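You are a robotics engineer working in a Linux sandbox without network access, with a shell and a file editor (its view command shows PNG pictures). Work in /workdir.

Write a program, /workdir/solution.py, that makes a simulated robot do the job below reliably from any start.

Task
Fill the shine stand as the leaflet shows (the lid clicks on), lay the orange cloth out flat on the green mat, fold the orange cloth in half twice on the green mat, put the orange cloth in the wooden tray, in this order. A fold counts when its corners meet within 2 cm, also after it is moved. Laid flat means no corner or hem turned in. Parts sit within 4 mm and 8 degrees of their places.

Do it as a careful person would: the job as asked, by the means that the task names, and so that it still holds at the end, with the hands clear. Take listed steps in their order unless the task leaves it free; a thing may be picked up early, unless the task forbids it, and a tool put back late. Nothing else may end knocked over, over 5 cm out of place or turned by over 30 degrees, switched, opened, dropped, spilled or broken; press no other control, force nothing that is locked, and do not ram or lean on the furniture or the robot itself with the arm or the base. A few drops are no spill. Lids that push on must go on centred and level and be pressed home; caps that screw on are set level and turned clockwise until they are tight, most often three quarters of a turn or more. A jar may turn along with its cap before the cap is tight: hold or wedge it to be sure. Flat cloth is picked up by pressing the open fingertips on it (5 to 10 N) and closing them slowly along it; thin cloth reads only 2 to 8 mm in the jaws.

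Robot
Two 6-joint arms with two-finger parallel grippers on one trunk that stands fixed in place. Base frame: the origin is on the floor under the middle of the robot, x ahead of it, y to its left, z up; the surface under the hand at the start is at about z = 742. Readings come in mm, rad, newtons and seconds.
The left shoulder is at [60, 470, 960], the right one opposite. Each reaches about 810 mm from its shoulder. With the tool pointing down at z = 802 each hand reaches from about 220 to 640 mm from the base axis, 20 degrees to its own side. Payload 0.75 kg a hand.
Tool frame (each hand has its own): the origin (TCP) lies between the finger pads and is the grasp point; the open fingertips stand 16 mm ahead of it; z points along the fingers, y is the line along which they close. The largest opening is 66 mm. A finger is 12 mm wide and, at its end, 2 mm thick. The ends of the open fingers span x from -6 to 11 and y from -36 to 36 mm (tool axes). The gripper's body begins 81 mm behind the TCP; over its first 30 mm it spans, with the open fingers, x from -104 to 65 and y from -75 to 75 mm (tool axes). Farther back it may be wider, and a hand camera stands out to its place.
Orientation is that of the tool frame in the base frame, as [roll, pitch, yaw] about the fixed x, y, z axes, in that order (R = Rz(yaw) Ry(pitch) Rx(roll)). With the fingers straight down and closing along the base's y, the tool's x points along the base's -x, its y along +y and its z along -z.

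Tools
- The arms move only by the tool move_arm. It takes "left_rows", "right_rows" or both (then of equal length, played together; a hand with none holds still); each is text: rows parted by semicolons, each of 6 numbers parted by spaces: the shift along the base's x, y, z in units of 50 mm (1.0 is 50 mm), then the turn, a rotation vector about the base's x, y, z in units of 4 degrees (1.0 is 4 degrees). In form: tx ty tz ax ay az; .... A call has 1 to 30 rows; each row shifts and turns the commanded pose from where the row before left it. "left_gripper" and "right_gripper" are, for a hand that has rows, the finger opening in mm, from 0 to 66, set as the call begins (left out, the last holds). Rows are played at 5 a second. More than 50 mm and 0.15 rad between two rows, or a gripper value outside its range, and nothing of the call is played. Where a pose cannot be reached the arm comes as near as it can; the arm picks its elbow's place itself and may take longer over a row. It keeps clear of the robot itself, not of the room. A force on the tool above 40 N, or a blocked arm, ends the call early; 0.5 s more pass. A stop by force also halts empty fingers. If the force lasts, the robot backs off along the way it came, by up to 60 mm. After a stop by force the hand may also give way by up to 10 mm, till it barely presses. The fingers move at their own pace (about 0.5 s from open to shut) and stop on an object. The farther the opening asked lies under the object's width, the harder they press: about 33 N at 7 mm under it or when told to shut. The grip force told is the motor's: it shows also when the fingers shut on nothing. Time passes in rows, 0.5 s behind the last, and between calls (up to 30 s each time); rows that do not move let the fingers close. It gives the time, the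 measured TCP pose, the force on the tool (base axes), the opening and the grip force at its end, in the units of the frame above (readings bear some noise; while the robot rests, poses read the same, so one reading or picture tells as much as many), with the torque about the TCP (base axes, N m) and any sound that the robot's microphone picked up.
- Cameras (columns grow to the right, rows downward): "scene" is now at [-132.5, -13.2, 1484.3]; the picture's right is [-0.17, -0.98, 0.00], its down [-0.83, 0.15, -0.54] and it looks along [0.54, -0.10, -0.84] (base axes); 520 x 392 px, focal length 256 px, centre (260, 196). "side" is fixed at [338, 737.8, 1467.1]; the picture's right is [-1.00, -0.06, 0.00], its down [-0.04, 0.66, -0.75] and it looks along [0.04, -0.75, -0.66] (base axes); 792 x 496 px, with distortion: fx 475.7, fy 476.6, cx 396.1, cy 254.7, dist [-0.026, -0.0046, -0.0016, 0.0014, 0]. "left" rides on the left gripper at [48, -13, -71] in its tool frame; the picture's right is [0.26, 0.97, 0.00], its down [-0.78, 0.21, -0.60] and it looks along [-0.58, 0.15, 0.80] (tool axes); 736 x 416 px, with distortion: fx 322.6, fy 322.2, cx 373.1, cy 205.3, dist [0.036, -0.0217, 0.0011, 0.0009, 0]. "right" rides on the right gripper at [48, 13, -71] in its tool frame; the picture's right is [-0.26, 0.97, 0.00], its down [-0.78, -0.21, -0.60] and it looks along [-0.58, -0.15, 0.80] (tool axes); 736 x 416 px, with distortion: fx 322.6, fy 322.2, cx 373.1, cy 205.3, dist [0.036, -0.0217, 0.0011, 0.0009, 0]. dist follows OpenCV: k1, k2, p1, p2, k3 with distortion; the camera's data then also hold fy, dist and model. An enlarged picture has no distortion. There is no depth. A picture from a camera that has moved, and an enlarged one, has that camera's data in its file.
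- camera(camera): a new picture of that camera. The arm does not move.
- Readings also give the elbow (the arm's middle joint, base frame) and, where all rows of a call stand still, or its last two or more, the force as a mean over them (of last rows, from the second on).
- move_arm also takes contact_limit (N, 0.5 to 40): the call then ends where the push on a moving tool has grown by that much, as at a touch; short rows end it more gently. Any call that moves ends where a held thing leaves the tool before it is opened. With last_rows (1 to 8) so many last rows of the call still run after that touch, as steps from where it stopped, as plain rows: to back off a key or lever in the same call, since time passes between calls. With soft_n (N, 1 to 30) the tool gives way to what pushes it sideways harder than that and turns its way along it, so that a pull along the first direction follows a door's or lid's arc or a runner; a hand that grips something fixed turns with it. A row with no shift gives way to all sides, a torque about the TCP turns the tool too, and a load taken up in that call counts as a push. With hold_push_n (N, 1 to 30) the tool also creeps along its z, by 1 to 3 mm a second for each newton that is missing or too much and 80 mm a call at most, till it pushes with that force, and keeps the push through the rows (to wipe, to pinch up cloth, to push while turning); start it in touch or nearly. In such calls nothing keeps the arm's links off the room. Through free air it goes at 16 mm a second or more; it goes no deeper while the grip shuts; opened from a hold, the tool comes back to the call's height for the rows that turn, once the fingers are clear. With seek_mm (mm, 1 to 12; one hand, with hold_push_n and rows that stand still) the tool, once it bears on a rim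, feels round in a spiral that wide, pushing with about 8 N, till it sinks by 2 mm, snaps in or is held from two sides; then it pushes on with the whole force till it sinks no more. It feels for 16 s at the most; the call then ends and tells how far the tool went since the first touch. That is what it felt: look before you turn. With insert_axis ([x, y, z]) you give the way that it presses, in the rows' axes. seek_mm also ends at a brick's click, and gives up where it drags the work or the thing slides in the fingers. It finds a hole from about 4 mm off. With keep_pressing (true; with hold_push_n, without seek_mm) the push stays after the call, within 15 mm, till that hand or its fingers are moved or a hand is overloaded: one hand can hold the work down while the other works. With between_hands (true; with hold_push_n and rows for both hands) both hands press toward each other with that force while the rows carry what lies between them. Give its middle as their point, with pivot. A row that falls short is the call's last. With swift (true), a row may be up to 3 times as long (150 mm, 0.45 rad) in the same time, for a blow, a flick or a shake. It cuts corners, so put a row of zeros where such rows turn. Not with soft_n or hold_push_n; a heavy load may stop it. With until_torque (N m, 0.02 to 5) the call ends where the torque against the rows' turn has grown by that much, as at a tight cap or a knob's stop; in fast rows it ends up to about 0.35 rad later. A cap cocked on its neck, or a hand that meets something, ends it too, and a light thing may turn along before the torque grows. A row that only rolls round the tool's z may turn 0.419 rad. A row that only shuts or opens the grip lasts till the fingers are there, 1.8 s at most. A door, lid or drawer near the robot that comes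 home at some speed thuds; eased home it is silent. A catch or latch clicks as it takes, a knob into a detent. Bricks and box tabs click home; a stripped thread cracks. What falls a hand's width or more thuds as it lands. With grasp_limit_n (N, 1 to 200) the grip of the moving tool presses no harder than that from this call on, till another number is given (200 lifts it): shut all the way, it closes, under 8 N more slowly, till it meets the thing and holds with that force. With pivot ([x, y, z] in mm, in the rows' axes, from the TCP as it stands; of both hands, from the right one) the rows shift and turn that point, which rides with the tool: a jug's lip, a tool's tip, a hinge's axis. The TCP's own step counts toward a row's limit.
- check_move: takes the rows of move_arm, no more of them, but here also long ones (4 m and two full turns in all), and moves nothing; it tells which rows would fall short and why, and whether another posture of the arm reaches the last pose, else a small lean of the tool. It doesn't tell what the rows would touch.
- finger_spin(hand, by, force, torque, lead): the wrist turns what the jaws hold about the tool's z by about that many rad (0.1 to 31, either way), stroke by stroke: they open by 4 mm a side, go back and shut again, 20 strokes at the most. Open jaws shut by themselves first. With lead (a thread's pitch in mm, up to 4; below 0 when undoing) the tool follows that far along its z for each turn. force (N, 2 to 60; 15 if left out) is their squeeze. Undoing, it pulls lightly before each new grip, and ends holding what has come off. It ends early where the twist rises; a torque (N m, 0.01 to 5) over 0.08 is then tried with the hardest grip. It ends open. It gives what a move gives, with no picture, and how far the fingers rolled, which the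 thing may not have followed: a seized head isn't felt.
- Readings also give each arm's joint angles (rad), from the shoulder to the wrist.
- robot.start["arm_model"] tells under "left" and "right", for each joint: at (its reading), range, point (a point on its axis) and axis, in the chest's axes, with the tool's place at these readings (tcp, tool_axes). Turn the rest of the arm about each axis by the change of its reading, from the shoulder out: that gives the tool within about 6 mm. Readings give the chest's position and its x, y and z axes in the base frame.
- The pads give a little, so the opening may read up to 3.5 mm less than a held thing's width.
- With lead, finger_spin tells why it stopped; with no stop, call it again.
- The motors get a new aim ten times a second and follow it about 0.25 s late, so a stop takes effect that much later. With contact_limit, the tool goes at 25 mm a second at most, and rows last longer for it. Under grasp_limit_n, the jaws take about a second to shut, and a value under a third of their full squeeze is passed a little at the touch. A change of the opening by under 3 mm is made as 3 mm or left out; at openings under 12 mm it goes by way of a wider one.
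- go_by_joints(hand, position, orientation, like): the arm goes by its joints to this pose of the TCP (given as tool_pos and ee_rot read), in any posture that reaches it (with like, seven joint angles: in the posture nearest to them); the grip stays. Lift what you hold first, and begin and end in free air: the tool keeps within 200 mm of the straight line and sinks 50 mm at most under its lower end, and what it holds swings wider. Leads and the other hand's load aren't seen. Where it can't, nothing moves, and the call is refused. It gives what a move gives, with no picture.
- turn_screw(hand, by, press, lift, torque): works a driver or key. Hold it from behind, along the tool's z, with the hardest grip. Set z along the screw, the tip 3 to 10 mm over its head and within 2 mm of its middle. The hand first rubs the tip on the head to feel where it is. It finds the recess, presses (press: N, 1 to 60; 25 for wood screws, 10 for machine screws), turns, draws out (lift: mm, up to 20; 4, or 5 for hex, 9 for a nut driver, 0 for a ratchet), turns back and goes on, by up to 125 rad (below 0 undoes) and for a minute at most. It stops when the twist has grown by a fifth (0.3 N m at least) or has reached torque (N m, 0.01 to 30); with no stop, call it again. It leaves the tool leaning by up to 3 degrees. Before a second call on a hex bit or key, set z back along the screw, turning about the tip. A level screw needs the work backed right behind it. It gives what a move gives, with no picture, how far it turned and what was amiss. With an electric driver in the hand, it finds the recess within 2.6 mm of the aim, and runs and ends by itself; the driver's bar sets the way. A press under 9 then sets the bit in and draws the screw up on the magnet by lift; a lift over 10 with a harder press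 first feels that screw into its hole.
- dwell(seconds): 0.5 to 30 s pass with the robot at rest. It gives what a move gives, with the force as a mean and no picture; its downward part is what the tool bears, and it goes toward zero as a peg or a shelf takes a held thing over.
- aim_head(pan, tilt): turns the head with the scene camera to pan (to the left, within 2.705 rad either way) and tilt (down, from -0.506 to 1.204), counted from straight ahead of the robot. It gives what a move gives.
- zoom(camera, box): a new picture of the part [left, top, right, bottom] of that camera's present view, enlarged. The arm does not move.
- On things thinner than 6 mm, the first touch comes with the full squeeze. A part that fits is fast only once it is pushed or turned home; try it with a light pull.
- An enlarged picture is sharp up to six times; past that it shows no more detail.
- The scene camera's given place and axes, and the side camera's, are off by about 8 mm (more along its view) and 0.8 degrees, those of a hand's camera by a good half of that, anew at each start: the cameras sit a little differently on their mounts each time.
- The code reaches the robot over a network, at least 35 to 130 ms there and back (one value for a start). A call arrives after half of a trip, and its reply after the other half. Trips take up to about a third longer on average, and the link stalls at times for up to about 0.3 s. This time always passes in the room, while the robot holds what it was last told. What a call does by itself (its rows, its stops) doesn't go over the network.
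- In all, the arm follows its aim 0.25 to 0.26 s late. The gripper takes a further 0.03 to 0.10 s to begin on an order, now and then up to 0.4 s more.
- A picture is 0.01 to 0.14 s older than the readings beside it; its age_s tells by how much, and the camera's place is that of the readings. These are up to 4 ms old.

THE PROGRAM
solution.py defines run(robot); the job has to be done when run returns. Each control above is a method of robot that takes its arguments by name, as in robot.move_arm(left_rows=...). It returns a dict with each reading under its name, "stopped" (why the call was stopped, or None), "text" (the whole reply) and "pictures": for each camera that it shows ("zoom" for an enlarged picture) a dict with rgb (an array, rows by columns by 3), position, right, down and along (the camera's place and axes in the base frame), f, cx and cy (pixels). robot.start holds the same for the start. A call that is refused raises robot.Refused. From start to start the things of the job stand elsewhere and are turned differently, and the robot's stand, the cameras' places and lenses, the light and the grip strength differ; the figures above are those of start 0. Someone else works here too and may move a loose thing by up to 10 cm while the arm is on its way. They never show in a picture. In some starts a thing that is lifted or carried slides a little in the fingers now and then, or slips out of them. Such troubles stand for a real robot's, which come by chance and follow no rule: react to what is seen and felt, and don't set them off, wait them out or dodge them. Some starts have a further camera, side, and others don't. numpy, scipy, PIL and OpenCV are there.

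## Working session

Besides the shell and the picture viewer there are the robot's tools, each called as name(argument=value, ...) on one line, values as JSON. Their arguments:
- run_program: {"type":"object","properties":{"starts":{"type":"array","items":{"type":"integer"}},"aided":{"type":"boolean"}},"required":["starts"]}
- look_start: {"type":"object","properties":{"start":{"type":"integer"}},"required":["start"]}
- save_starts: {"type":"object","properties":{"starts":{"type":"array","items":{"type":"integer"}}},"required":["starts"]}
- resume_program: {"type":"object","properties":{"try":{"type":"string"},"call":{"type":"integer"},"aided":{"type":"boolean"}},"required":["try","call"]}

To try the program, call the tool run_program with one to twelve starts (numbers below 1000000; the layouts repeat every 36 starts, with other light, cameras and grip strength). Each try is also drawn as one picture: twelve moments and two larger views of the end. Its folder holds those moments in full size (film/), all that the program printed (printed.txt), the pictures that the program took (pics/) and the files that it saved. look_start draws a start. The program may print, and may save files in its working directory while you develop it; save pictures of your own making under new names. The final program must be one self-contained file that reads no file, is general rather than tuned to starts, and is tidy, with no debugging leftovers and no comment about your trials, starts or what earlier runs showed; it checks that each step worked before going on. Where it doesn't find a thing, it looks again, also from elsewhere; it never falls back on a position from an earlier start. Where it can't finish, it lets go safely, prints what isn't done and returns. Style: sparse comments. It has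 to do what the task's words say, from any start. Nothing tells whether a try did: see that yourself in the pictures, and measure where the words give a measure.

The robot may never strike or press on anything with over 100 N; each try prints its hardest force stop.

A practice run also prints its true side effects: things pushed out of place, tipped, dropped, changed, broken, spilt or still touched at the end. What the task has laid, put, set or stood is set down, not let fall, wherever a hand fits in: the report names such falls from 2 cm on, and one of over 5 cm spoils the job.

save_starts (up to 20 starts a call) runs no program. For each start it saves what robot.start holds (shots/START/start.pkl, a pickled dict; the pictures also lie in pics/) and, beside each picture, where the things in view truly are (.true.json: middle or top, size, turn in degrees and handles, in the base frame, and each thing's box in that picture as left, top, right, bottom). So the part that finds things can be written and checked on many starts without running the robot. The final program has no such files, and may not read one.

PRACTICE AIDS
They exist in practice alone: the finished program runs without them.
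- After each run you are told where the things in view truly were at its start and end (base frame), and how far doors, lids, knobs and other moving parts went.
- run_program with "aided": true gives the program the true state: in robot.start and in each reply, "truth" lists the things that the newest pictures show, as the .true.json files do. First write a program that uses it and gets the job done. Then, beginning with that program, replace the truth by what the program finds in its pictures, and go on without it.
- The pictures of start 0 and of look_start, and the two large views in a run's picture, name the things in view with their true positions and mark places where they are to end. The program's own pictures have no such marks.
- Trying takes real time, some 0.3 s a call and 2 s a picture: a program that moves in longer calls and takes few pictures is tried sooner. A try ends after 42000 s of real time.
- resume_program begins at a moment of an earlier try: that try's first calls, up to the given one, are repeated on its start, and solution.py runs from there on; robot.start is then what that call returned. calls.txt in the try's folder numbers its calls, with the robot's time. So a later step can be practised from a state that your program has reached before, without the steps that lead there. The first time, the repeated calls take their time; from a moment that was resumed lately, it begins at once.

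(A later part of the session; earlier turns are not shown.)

```bash
cd /workdir && ls && wc -l src/*.py && cmp solution.py dev/solution_113.py && echo same
```

```text
cache
dev
pics
runs
shots
solution.py
src
start0
tmp
   228 src/calib.py
    67 src/clear.py
   567 src/cloth.py
   203 src/clothvis.py
   531 src/core.py
   147 src/devlib.py
   502 src/fill.py
    36 src/main.py
    44 src/pair.py
   216 src/things.py
  2541 total
same
```

```bash
cd /workdir && cat src/fill.py
```

```text
from devlib import *
from calib import *
from things import *
from clear import *

# ---------------------------------------------------------------- filling the stand

POCKET_FLOOR, HOLDER_TOP, HOLDER_DEPTH, LID_SEAT = 8.0, 28.0, 24.0, 21.0
PAD = np.array([2.5, 0.0, 10.0])
GRIP_TILTS = [0, 8, -8, 16, -16, 22, -22, 28, -28, 34, -34, 40, -40, 48, 56]  # degrees off the part's axis
FALLEN_TILTS = [-48, -56, 64, -64, 72, -72, 80, -80, 88]
DETOURS = sorted(((lift, aside) for lift in range(0, 160, 8) for aside in (0, 50, -50, 100, -100)),
                 key=lambda way: way[0] + abs(way[1]) / 4)
ROBOT_BASE = Solid(Pose([-120, 0, 0]), (300, 700), 0, 870)
TABLE = Solid(Pose([0, 0, 0]), (2000, 2000), 0, TABLE_Z - 4)
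DOUBT = []  # DEV


class Part:
    """A loose part: where the fingertips take it, and its seat and the rim round that on the stand.

    leans are the angles from upright at which it may be set down on the table to drop onto a face."""

    def __init__(self, kind, width, tip_z, spot, seat_z, rim_z, leans, foot=TABLE_Z):
        self.kind, self.width, self.tip_z, self.foot = kind, width, tip_z, foot
        self.seat, self.depth, self.leans = at_height(spot, seat_z), rim_z - seat_z, np.radians(leans)
        self.rise, self.middle = kind.height - tip_z + 14, kind.height / 2 * UP
        self.pose = self.doubted = self.stood = self.seen_in = None
        self.pieces = kind.pieces  # those that it is known by where it is now
        self.turns = np.radians(np.arange(-180, 180, 180 if kind.period else 15))
        half = kind.half + kind.radius
        self.points = (block(np.r_[-half, 0], np.r_[half, kind.height], 10) if kind.period
                       else lathe((kind.radius, 0), (kind.radius, kind.height))[::3])

    @property
    def tilt(self):
        return np.arccos(np.clip(self.pose.R[2, 2], -1, 1))

    @property
    def fallen(self):
        return self.tilt > 0.3

    @property
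    def solid(self):
        if self.fallen:
            top = self.pose.apply(self.points)[:, 2].max()
            return post(self.pose.apply(self.middle), norm(self.points - self.middle).max(), top)
        return Solid(self.pose, self.kind.half, self.kind.radius, self.pose.p[2] + self.kind.height)

    def shell(self, pose):
        return pose.apply(self.middle + (self.points - self.middle) * 1.2)

    def hand(self, room):
        return hand_points(min(66, self.width + room))

    def attitudes(self, axis):
        """The ways in which it may have come to lie, if it looks longest along axis."""
        if self.kind.period:
            return [rot_z(heading(axis)) @ rot([roll, 0, 0]) for roll in (0, 0.6, -0.6, 1.5, -1.5, np.pi)]
        if self.kind.height > self.width:
            return [np.eye(3)] + [rot_z(heading(way)) @ rot_y(np.pi / 2) for way in (axis, -axis)]
        return [rot(tilt * way) for tilt, count in ((0, 1), (0.6, 6), (1.5, 10), (np.pi, 1))
                for way in circle(np.zeros(3), 1, count)[0]]

    def resting(self, axes):
        """Its pose with those axes, its middle over the origin and its lowest point level with that."""
        return Pose(at_height(-axes @ self.middle, -(self.points @ axes[2]).min()), axes)

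    def grip(self, yaw, tilt, shift):
        """The tool's pose in the part's frame."""
        axes = rot_z(yaw) @ rot_y(-tilt) @ TOOL_DOWN
        height = self.tip_z + 6 * np.cos(tilt) + 6 * abs(np.sin(tilt))
        return Pose(height * UP + shift * towards(yaw) - axes @ PAD, axes)

    def stray_grips(self):
        """All grips from above as it lies; a brush on its side is taken by its back and its bristles."""
        low = self.pose.apply(self.points)[:, 2].min()
        waists = [Pose((self.tip_z + 6) * UP)] + [Pose(self.middle, rot([np.pi / 2, 0, 0]))] * bool(self.kind.period)
        for waist, yaw, tilt in product(waists, self.turns, np.radians(np.arange(-180, 180, 6))):
            tool = self.pose @ waist @ Pose([0, 0, 0], rot_z(yaw) @ rot_y(tilt) @ TOOL_DOWN) @ Pose(-PAD)
            if tool.R[2, 2] < -0.55 and abs(tool.R[2, 1]) < 0.5:
                sunk = low + 2 + 6 * abs(tool.R[2, 0]) - tool.apply(FINGERTIP)[2]
                yield self.pose.inverse() @ tool.shifted(max(sunk, 0) * UP)


class Filling:
    def __init__(self, rig, mat):
        self.rig, self.mat, self.arm = rig, mat, rig.left
        self.tin = Part(TIN, 52, 13, TIN_POCKET, POCKET_FLOOR, STAND_TOP, [0, 15, 30, 42, 90, 180])
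        self.lid = Part(LID, 54, 2, TIN_POCKET, POCKET_FLOOR + LID_SEAT, POCKET_FLOOR + TIN.height,
                        [0, 30, 45, 55, 65, 180])
        self.brush = Part(BRUSH, 34, 15, SLOT, POCKET_FLOOR, STAND_TOP, [0, 15, 22, 29, 85, 100, 112, 180])
        self.bottle = Part(BOTTLE, 31, 28, BOTTLE_POCKET, POCKET_FLOOR, STAND_TOP, [0, 90])
        self.dauber = Part(DAUBER, 24, 82, BUSH, POCKET_FLOOR, BUSH_TOP, [85], TABLE_Z + HOLDER_TOP - HOLDER_DEPTH)
        self.parts = [self.tin, self.lid, self.brush, self.bottle, self.dauber]
        self.middle = mat.apply([-40, 340, 0])
        self.stand, self.fixed = None, [ROBOT_BASE]

    def solids(self, but=None):
        return self.fixed + [part.solid for part in self.parts if part is not but and part.pose]

    def close_views(self, point):
        views = [look_from_hand(self.rig, self.arm, point, turn) for turn in (-0.9, 0.4)]
        self.rig.park(self.arm)
        return views

    def head_view(self, point, radius):
        view = self.rig.head_view(point, radius)
        hide_arm(view, self.arm)
        return view

    def outlooks(self):
        """Views of the stand's surroundings, each with the half sides of what to search in it."""
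        yield self.head_view(self.middle + 20 * UP, 330), (260, 280)
        yield self.head_view(self.middle + 20 * UP, 450), (330, 400)
        for shift in ((-90, -70, 0), (-90, 80, 0), (70, 80, 0), (70, -70, 0)):
            view = look_from_hand(self.rig, self.arm, self.middle + shift, distance=260)
            self.rig.park(self.arm)
            yield view, (330, 400)

    def locate(self, part, view, half):
        """Finds a loose part on the table or on top of the stand."""
        pose, support = part.kind.search(view, self.middle, half, part.foot)
        if pose:
            top = view.project(pose.p + part.kind.height * UP)
            raised = view.on_level(top, TABLE_Z + STAND_TOP + part.kind.height)
            if box_distance(self.stand.local(raised), STAND.half, 0) < 0:
                pose, support = part.kind.search(view, raised, (90, 90), TABLE_Z + STAND_TOP)
        log('   ', part.kind.name, round(support, 2), end='')  # DEV
        if support > part.kind.enough:
            part.pose, part.stood, part.seen_in, part.pieces = pose, pose, view, part.kind.pieces
        return support > part.kind.enough

    def locate_leaning(self, overview):
        """Finds the dauber by its head where it leans in its holder or in the bush, perhaps stuck halfway."""
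        part, head = self.dauber, DAUBER.pieces[:1]
        for foot, depth in (part.stood, HOLDER_DEPTH), (self.goal(part), part.depth):
            views = self.close_views(foot.p + DAUBER.height * UP) + [overview]
            starts = [(depth, np.zeros(3))] + [(depth / 2, lean) for lean in circle(np.zeros(3), 0.15, 6)[0]]
            pose, support = max((fit_pose(views, head, foot @ Pose(depth * UP, rot(lean)) @ Pose(-sunk * UP),
                                          [0, 0, 5, 0.1, 0.1, 0], (14, 9, 6, 3, 1.5), Pose(sunk * UP))
                                 for sunk, lean in starts), key=lambda fit: fit[1])
            log('  leaning', depth, round(support, 2), foot.twist_to(pose) * S6, ptruth(self.rig, self.mat, part.kind, pose))  # DEV
            keep('leaning', views, foot, pose)  # DEV
            if support > 0.6:
                part.pose, part.pieces = pose, head
                return True
        return False

    def changes(self, part, overview, others):
        """Where the picture has changed since the part was seen standing."""
        after = covered(overview, others)
        # The dauber's shaft is as pale as the table.
        if part is self.dauber:
            hide(after, part.shell(part.stood))
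        else:
            after.hidden |= bare(overview)
        return changed_spots(part.seen_in, after, level_grid(self.middle, (330, 400), TABLE_Z + 15))

    def locate_fallen(self, part, overview, found):
        """Finds a part however it lies, where it was found or else where the picture has changed."""
        body, middle = part.kind.body, part.middle
        others = [other.shell(other.pose) for other in self.parts if other.pose and other is not part]
        spots = part.pose.apply(part.points) if found else self.changes(part, overview, others)
        if len(spots) < 100 and not found:
            return False
        centre = spots.mean(0)
        axis = np.linalg.svd(spots - centre, full_matrices=False)[2][0]
        along = (spots - centre) @ axis
        pixel = overview.project(centre + axis * (along.min() + along.max()) / 2)
        views = [covered(view, others) for view in self.close_views(centre) + [overview]]
        fits = []
        for axes, floor in product(part.attitudes(axis), TABLE_Z + np.array([0, 9, 18, 28])):
            start = Pose(overview.on_level(pixel, floor + part.resting(axes).apply(middle)[2]), axes) @ Pose(-middle)
            pose, support = fit_pose(views, body, start, [5, 5, 5, 0.15, 0.15, 0.15 * bool(part.kind.period)],
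                                     (14, 9, 6, 3, 1.5), Pose(middle))
            fits.append(((support - 0.4) * sum(len(silhouette(view, pose, body)[0]) for view in views), support, pose))
        _, support, pose = max(fits, key=lambda fit: fit[0])
        self.fits = fits  # DEV
        log('  fallen', len(spots), round(support, 2), pose.apply(middle), pose.R[:, 2], ptruth(self.rig, self.mat, part.kind, pose))  # DEV
        keep('fallen', views, part.seen_in, pose)  # DEV
        if support > 0.56:
            part.pose, part.pieces = pose, body
            if part.tilt < 0.1:
                part.pose = Pose(pose.apply(middle) - middle, rot_z(pose.yaw))
        return support > 0.56

    def survey(self, first, doubtful=False):
        """Looks for the parts from first on, and closely at that one if it is missing or in doubt."""
        for count, (view, half) in enumerate(self.outlooks()):
            found = [self.locate(part, view, half) for part in self.parts[self.parts.index(first):]][0]
            log()  # DEV
            if count == 0 and first.stood and (doubtful or not found):
                found |= (first is self.dauber and self.locate_leaning(view)) or self.locate_fallen(first, view, found)
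            if found:
                return
            keep('lost', view)  # DEV
        raise Trouble("the %s was not found" % first.kind.name)

    def find_stand(self):
        for view, half in self.outlooks():
            self.stand, support = STAND.search(view, self.middle, half)
            if support > STAND.enough:
                break
        else:
            raise Trouble("the shine stand was not found")
        plate = find_plate(view, self.middle, (300, 400))
        self.survey(self.dauber)
        pose, support = STAND.refine(self.close_views(self.stand.p + STAND_TOP * UP), self.stand)
        log('stand', round(support, 2), self.mat.local(self.stand.p), self.mat.local(pose.p), round((pose.yaw - self.mat.yaw) * 57, 2))  # DEV
        if support > STAND.enough:
            self.stand = pose
        self.fixed += [Solid(self.stand, STAND.half, 0, TABLE_Z + STAND_TOP),
                       post(self.stand.apply(at_height(BUSH, 0)), 12, TABLE_Z + BUSH_TOP),
                       Solid(Pose(self.dauber.pose.p, self.mat.R), (20, 20), 0, TABLE_Z + HOLDER_TOP + 2)]
        if plate:
            self.fixed += [Solid(*plate, 1, TABLE_Z + 9), Solid(plate[0], plate[1] - 15, 0, TABLE_Z + 28)]

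    def goal(self, part):
        if part is self.lid:
            return Pose(self.tin.pose.p + LID_SEAT * UP)
        return self.stand @ Pose(part.seat, rot_z(np.pi / 2))

    def plan(self, part):
        """A grip and the part's pose in its seat, or None; a slot that is too far otherwise is entered leaning."""
        goal = self.goal(part)
        for lean in (0, 0.2, 0.28) if part is self.brush else (0,):
            planned = self.roomiest(part, Pose(goal.p + 14 * lean * UP, rot_y(-lean) @ goal.R))
            if planned:
                log('lean', lean)  # DEV
                return planned

    def merit(self, tool, points, solids):
        """How much room the hand has at that pose, less the strain on the arm."""
        arm = self.arm
        if not (arm.can_take(tool) and arm.can_take(tool.shifted(45 * UP))):
            return -np.inf
        q = arm.joints_for(tool)
        return min(clearance(tool, solids, points), 12) - 0.5 * q[5] ** 2 - 2 * q[3] ** 2 - 25 * max(0, q[1] - 0.85)

    def roomiest(self, part, goal):
        """The grip and the turn of the goal that leave the hand most room; None if there are none."""
        solids, turns = self.solids(part) + [TABLE] * int(part.fallen), part.turns
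        wide, narrow = part.hand(14), part.hand(8)
        best = (-14 if part.fallen else -np.inf,)
        for shift in (0, 12, -12) if part.kind.period else (0,):
            for tilt in np.radians(GRIP_TILTS + FALLEN_TILTS * int(part.fallen)):
                grips = [part.grip(turn, tilt, shift) for turn in turns]
                taking = np.array([self.merit(part.pose @ grip, wide, solids) for grip in grips])
                setting = np.array([self.merit(goal @ grip, narrow, solids[:1] + solids[2:]) for grip in grips])
                score = (min(taking.max(), setting.max()) + 0.2 * (taking.max() + setting.max())
                         - 8 * abs(tilt) - 0.05 * abs(shift))
                if score > best[0]:
                    best = score, grips[taking.argmax()], turns[setting.argmax()] - turns[taking.argmax()]
                    chosen = np.round([score, taking.max(), setting.max(), shift, tilt * 57.3])  # DEV
        if len(best) == 1:
            return None
        log('plan', part.kind.name, chosen)  # DEV
        return best[1], goal.turned(best[2])

    def free_spots(self, solids):
        grid = level_grid(self.mat.apply([-55, 365, 0]), (145, 115), TABLE_Z)[::5, ::5]
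        room = np.min([solid.distance(grid.reshape(-1, 3)) for solid in solids], 0).reshape(grid.shape[:2])
        return grid[(room == ndimage.maximum_filter(room, 5)) & (room > 0.6 * room.max())]

    def plan_righting(self, part):
        """A grip, and a pose on a free spot of the table from which the part drops nearer to upright."""
        solids, wide, narrow, options = self.solids(part), part.hand(14), part.hand(10), {}
        for grip in part.stray_grips() if part.fallen else ():
            taking = self.merit(part.pose @ grip, wide, solids)
            if taking < -8 or clearance(part.pose @ grip, [TABLE], wide) < 4:
                continue
            for lean in np.r_[part.leans, -part.leans]:
                rest = part.resting(rot(lean * (towards(0) if part.kind.period else grip.R[:, 1])))
                gap = max(2, 1 - (rest @ grip).apply(narrow)[:, 2].min())
                score, alike = taking - 18 * abs(lean) - 0.6 * gap, (abs(lean), *np.round((rest @ grip).R[2], 1))
                if gap < 17 and score > options.get(alike, [-np.inf])[0]:
                    options[alike] = score, grip, rest.shifted(gap * UP)
        places = [Pose(spot, rot_z(yaw)) for spot in self.free_spots(solids) for yaw in np.arange(16) * np.pi / 8]
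        best = (-np.inf,)
        for score, grip, rest in sorted(options.values(), key=lambda option: -option[0])[:40]:
            for goal in (place @ rest for place in places if score + 12 > best[0]):
                setting = min(self.merit(goal @ grip, narrow, solids), clearance(goal, solids, part.points) - 8)
                setting -= norm(self.arm.joints_for(goal @ grip) - self.arm.joints_for(part.pose @ grip))
                if setting > -8 and score + setting > best[0]:
                    best = score + setting, grip, goal
                    chosen = np.round([score, setting, goal.p[0], goal.p[1], np.degrees(np.arccos(goal.R[2, 2])), goal.apply(part.points)[:, 2].min() - TABLE_Z]), np.round((part.pose @ grip).R[2], 2) * 10, np.round((goal @ grip).R[2], 2) * 10  # DEV
        if len(best) == 1:
            raise Trouble("the %s is out of reach" % part.kind.name)
        log('righting', part.kind.name, len(options), len(places) // 16, *chosen)  # DEV
        return best[1:]

    def turned_clear(self, part, goal, grip):
        """The goal, turned where a changed grip would leave the hand too little room at it."""
        beside = [solid for solid in self.solids(part) if not solid.covers(goal.p)]
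        hand, turns = part.hand(8), sorted(part.turns, key=abs)
        merits = [min(self.merit(goal.turned(turn) @ grip, hand, beside), 3) - 3 * abs(turn) for turn in turns]
        if np.argmax(merits): log('  TURNED', turns[np.argmax(merits)], merits[0], max(merits))  # DEV
        return goal.turned(turns[np.argmax(merits)])

    def travel(self, goal, points, solids, **options):
        """Goes to goal by a low way on which points, in the tool's frame, pass over or beside everything."""
        arm = self.arm
        for lift, aside in (way for way in DETOURS if self.holding and "grip" not in options or not way[1]):
            height = max(arm.aim.p[2], goal.p[2]) + lift
            way = [arm.eased(Pose(at_height(pose.p, height), pose.R), 10) for pose in (arm.aim, goal)]
            if aside:
                halfway = arm.line(*way, 40)[19]
                way.insert(1, halfway.shifted(aside * np.cross(unit(way[1].p - way[0].p), UP)))
            if (not aside or arm.can_take(way[1])) and all(
                    clearance(pose, solids, points) > 9 for ends in zip(way, way[1:]) for pose in arm.line(*ends, 24)):
                break
        if self.holding and "grip" not in options: log('  way', lift, aside)  # DEV
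        return self.rig.move({arm: way + [goal]}, step=30, rest=3, **options)

    def withdraw(self, rise):
        arm = self.arm
        top = at_height(arm.aim.p, max(arm.aim.p[2] + rise + 10, TABLE_Z + 160))
        way = [arm.eased(arm.aim.shifted(rise * UP), 6), arm.easy_tool(top, arm.aim.yaw), arm.home]
        if not self.rig.move({arm: way}, free=False):
            self.rig.move({arm: [arm.easy_tool(top, arm.aim.yaw), arm.home]})

    @property
    def holding(self):
        return self.arm.opening > 5

    def take(self, part, grip):
        """Grips the part; returns where the tool has come to be on it, or None."""
        rig, arm = self.rig, self.arm
        expected, opening = part.pose, min(66, part.width + 14)
        if not self.travel((expected @ grip).shifted(part.rise * UP), hand_points(66), self.solids(), grip=66):
            return None
        view = hand_view(rig, arm)
        turn = 0.03 if part.kind.period else 0
        pose, support = fit_pose([view], part.pieces, expected, [1, 1, 1, 0, 0, turn])
        log('  near', round(support, 2), pose.p - expected.p, ptruth(rig, self.mat, part.kind, pose))  # DEV
        keep(part.kind.name + ' near', view, pose)  # DEV
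        if support > 0.45 and norm(expected.twist_to(pose) * [1, 1, 1, 0, 0, 60]) < 5:
            part.pose = pose
        else:
            # It has been moved, unless it is found in the same place again.
            again = part.doubted is not None and norm(part.doubted - expected.p) < 3
            part.doubted = expected.p
            if not again:
                return None
        tool = part.pose @ grip
        rig.move({arm: [tool.shifted((part.rise - 8) * UP)]}, grip=opening)
        rig.settle({arm: tool.shifted((part.rise - 9) * UP)}, 1.5, 2)
        if rig.move({arm: [tool]}, step=8, rest=1) and arm.pose.p[2] < tool.p[2] + 4:
            rig.move({arm: [tool]}, grip=0, grasp_limit_n=25, free=False)
            st(rig, '  shut', arm)  # DEV
            by_faces = abs(grip.R[2, 1]) > 0.5
            if abs(arm.opening - (part.kind.height if by_faces else part.width)) < 5:
                grip = part.pose.inverse() @ arm.pose
                return grip.shifted(-grip.R[:, 1] * ((grip.p - by_faces * part.middle) @ grip.R[:, 1]))
            rig.move({arm: [tool]}, grip=opening, free=False)
        return None

    def set_aside(self, part, grip, goal):
        rig, arm = self.rig, self.arm
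        points = np.r_[hand_points(part.width), grip.local(part.points)]
        rig.move({arm: [arm.aim.shifted(20 * UP)]}, step=8, free=False)
        for tool in (pose @ grip for pose in (goal, goal, part.pose) if self.holding):
            if self.travel(tool.shifted(16 * UP), points, self.solids(part) + [TABLE]):
                rig.settle({arm: tool.shifted(12 * UP)}, 1.5, 2)
                rig.move({arm: [tool]}, step=4, rest=1, free=False)
                break
        st(rig, '  aside', arm); peek(rig, goal.p, 110)  # DEV
        rig.move({arm: [arm.aim]}, grip=min(66, part.width + 10), rest=2, free=False)
        rig.move({arm: [arm.aim.shifted(-30 * arm.aim.R[:, 2])]}, step=8, free=False)

    def in_hand(self, part, grip):
        """Where the tool is on the held part, as the hand and the head see it."""
        arm = self.arm
        if arm.opening < part.width - 5:
            # It has slid down and hangs by its narrow top.
            grip = grip.shifted((part.kind.height - 8 - grip.apply(PAD)[2]) * UP)
        held = arm.pose @ grip.inverse()
        views = [hand_view(self.rig, arm), self.head_view(held.apply(part.middle), 140)]
        pieces = part.kind.body if part is self.dauber else part.pieces
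        spread = [3, 0.5, 2, 0 if part is self.brush else 0.005, 0.06, 0.005]
        pose, support = max((fit_pose(views, pieces, held, spread, reaches, grip @ Pose(PAD))
                             for reaches in ((3, 1.5, 0.8), (6, 3, 1.5, 0.8), (14, 9, 6, 3, 1.5, 0.8))),
                            key=lambda fit: fit[1])
        slip = arm.pose.inverse() @ pose @ grip; log('  in hand', round(support, 2), slip.apply(PAD) - PAD, np.degrees(rotvec(slip.R)), ptruth(self.rig, self.mat, part.kind, pose))  # DEV
        keep(part.kind.name + ' held', views, arm.pose, grip, slip)  # DEV
        return pose.inverse() @ arm.pose if support > 0.3 else grip

    def insert(self, tool, depth):
        """Lowers the held part by depth past a rim, stirring where it catches."""
        rig, arm = self.rig, self.arm
        tool = tool.shifted(-0.8 * towards(arm.outward(tool.p)))
        rig.move({arm: [tool.shifted((depth + 4) * UP)]}, step=5, rest=1)
        rig.settle({arm: tool.shifted((depth + 3) * UP)}, 1.0, 2)
        height, radii = depth, [3.5, 2.5, 2.5, 1.5]
        ways = np.r_[circle(np.zeros(3), 1, 12)[0], np.zeros((1, 3))]
        for _ in range(10):
            level = height - 4.5 if height > max(depth - 7, 4.5) else min(height - 7, -1.5)
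            rig.move({arm: [tool.shifted(level * UP)]}, step=2.5, rest=1, free=False)
            before, height = height, arm.pose.p[2] - tool.p[2]
            caught = height > min(before - 1, depth - 2.5)
            st(rig, '  down %.1f' % height, arm)  # DEV
            if height < (3.5 if caught else 2.5) or (caught and not radii) or not self.holding:
                break
            if caught:
                radius = radii.pop()
                rig.play({arm: [arm.straining(tool.shifted(height * UP + radius * way), 2.5 * way - 4.5 * UP)
                                for way in ways]}, free=False)
                height = arm.pose.p[2] - tool.p[2]
                st(rig, '  stir', arm)  # DEV
                arm.aim_anew()
        return height < 3.5 and self.holding

    def carry(self, part, grip, goal, depth):
        """Brings the held part into a seat of that depth; returns the last grip and whether it sank home."""
        rig, arm = self.rig, self.arm
        rig.move({arm: [arm.aim.shifted((36 if part is self.dauber else 12) * UP)]}, step=8, free=False)
        for _ in range(5):
            points = np.r_[hand_points(part.width), grip.local(part.points)]
            if self.holding:
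                goal = self.turned_clear(part, goal, grip)
                self.travel((goal @ grip).shifted((depth + 12) * UP), points, self.solids(part))
            if not self.holding:
                break
            planned, grip = grip, self.in_hand(part, grip)
            if norm(planned.twist_to(grip)[3:]) < 0.1 and self.insert(goal @ grip, depth):
                return grip, True
            peek(rig, goal.p + 25 * UP, 90)  # DEV
        return grip, False

    def press_lid(self, snaps):
        """Presses on the lid with the shut fingertips until it clicks."""
        rig, arm = self.rig, self.arm
        top = self.lid.pose.p + LID.height * UP
        tool = arm.easy_tool(top, arm.outward(top))
        tool = tool.shifted(-tool.R @ FINGERTIP)
        rig.move({arm: [tool.shifted(12 * UP)]}, grip=0, rest=3)
        rig.move({arm: [tool.shifted(1.5 * UP)]}, step=3, free=False)
        for force in (8, 16, 23, 29, 34, 38):
            if not rig.move({arm: [arm.aim]}, rows=3, rest=1, push=-force * UP) or rig.snaps > snaps:
                break
        st(rig, '  pressed %d' % force, arm)  # DEV
        rig.move({arm: [tool.shifted(3 * UP), tool.shifted(25 * UP)]}, rows=3, free=False)
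        rig.move({arm: [arm.aim]}, grip=66, rest=2, free=False)

    def sits(self, part, goal, views):
        """Whether the pictures show the part in its seat."""
        if part is self.dauber:
            pose, support = fit_pose(views, DAUBER.pieces[:1], goal, [0, 0, 1.5, 0.05, 0.05, 0], (9, 5, 3, 1.5))
        else:
            turns = [0, 0.02, 0.02] if part is self.brush else [0.02, 0.02, 0]
            pose, support = fit_pose(views, part.kind.pieces, goal, [1.5, 1.5, 1.5] + turns)
        middle = part.middle
        log('  placed', round(support, 2), pose.apply(middle) - goal.apply(middle), goal.twist_to(pose)[3:] * 57, ptruth(self.rig, self.mat, part.kind, goal))  # DEV
        keep(part.kind.name + ' placed', views, pose)  # DEV
        part.pose = Pose(at_height(pose.apply(middle), goal.p[2]), goal.R)
        return (support > 0.3 and norm(pose.apply(middle) - goal.apply(middle)) < 5
                and norm(goal.twist_to(pose)[3:]) < 0.07)

    def checked(self, part, view):
        """Whether the part is in its seat; in doubt it is looked at from two more sides."""
        goal = self.goal(part)
        overview = self.head_view(goal.p + 30 * UP, 140)
        if self.sits(part, goal, [view, overview]):
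            if DOUBT: log('  DOUBT', self.sits(part, goal, self.close_views(goal.p + part.kind.height * UP) + [overview]))  # DEV
            return True
        return self.sits(part, goal, self.close_views(goal.p + part.kind.height * UP) + [overview])

    def put(self, part, again):
        """One attempt to set the part in its seat, or else to right it; tells whether it sits there now."""
        rig, arm = self.rig, self.arm
        self.survey(part, again)
        planned = self.plan(part)
        grip, goal = planned or self.plan_righting(part)
        grip, snaps = self.take(part, grip), rig.snaps
        if grip and not planned:
            self.set_aside(part, grip, goal)
        if not (grip and planned):
            self.withdraw(part.rise + 20 * part.fallen)
            return False
        grip, home = self.carry(part, grip, goal, part.depth)
        if self.holding and not home:
            back = part.stood if part.fallen else part.pose
            self.carry(part, grip, back, HOLDER_DEPTH if part is self.dauber else 3)
        if self.holding:
            rig.move({arm: [arm.pose]}, rows=2, push=-2 * UP)
            rig.move({arm: [arm.aim]}, grip=min(66, part.width + 10), free=False)
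        rig.move({arm: [arm.eased(arm.aim.shifted(part.rise * UP), 6)]}, step=12, rest=3, free=False)
        if home and part is self.lid:
            part.pose = goal
            self.press_lid(snaps)
            home = rig.snaps > snaps
        view = hand_view(rig, arm)
        self.withdraw(20)
        return home and self.checked(part, view)

    def fill(self):
        self.find_stand()
        for part in self.parts:
            if not any(self.put(part, attempt > 0) for attempt in range(8)):
                raise Trouble("the %s could not be set in its place" % part.kind.name)
        log('ALL FILLED'); snap(self.rig, 'stand', self.stand.p + 30 * UP, 200); checkpoint(self.rig, self.mat, 'filled')  # DEV
```

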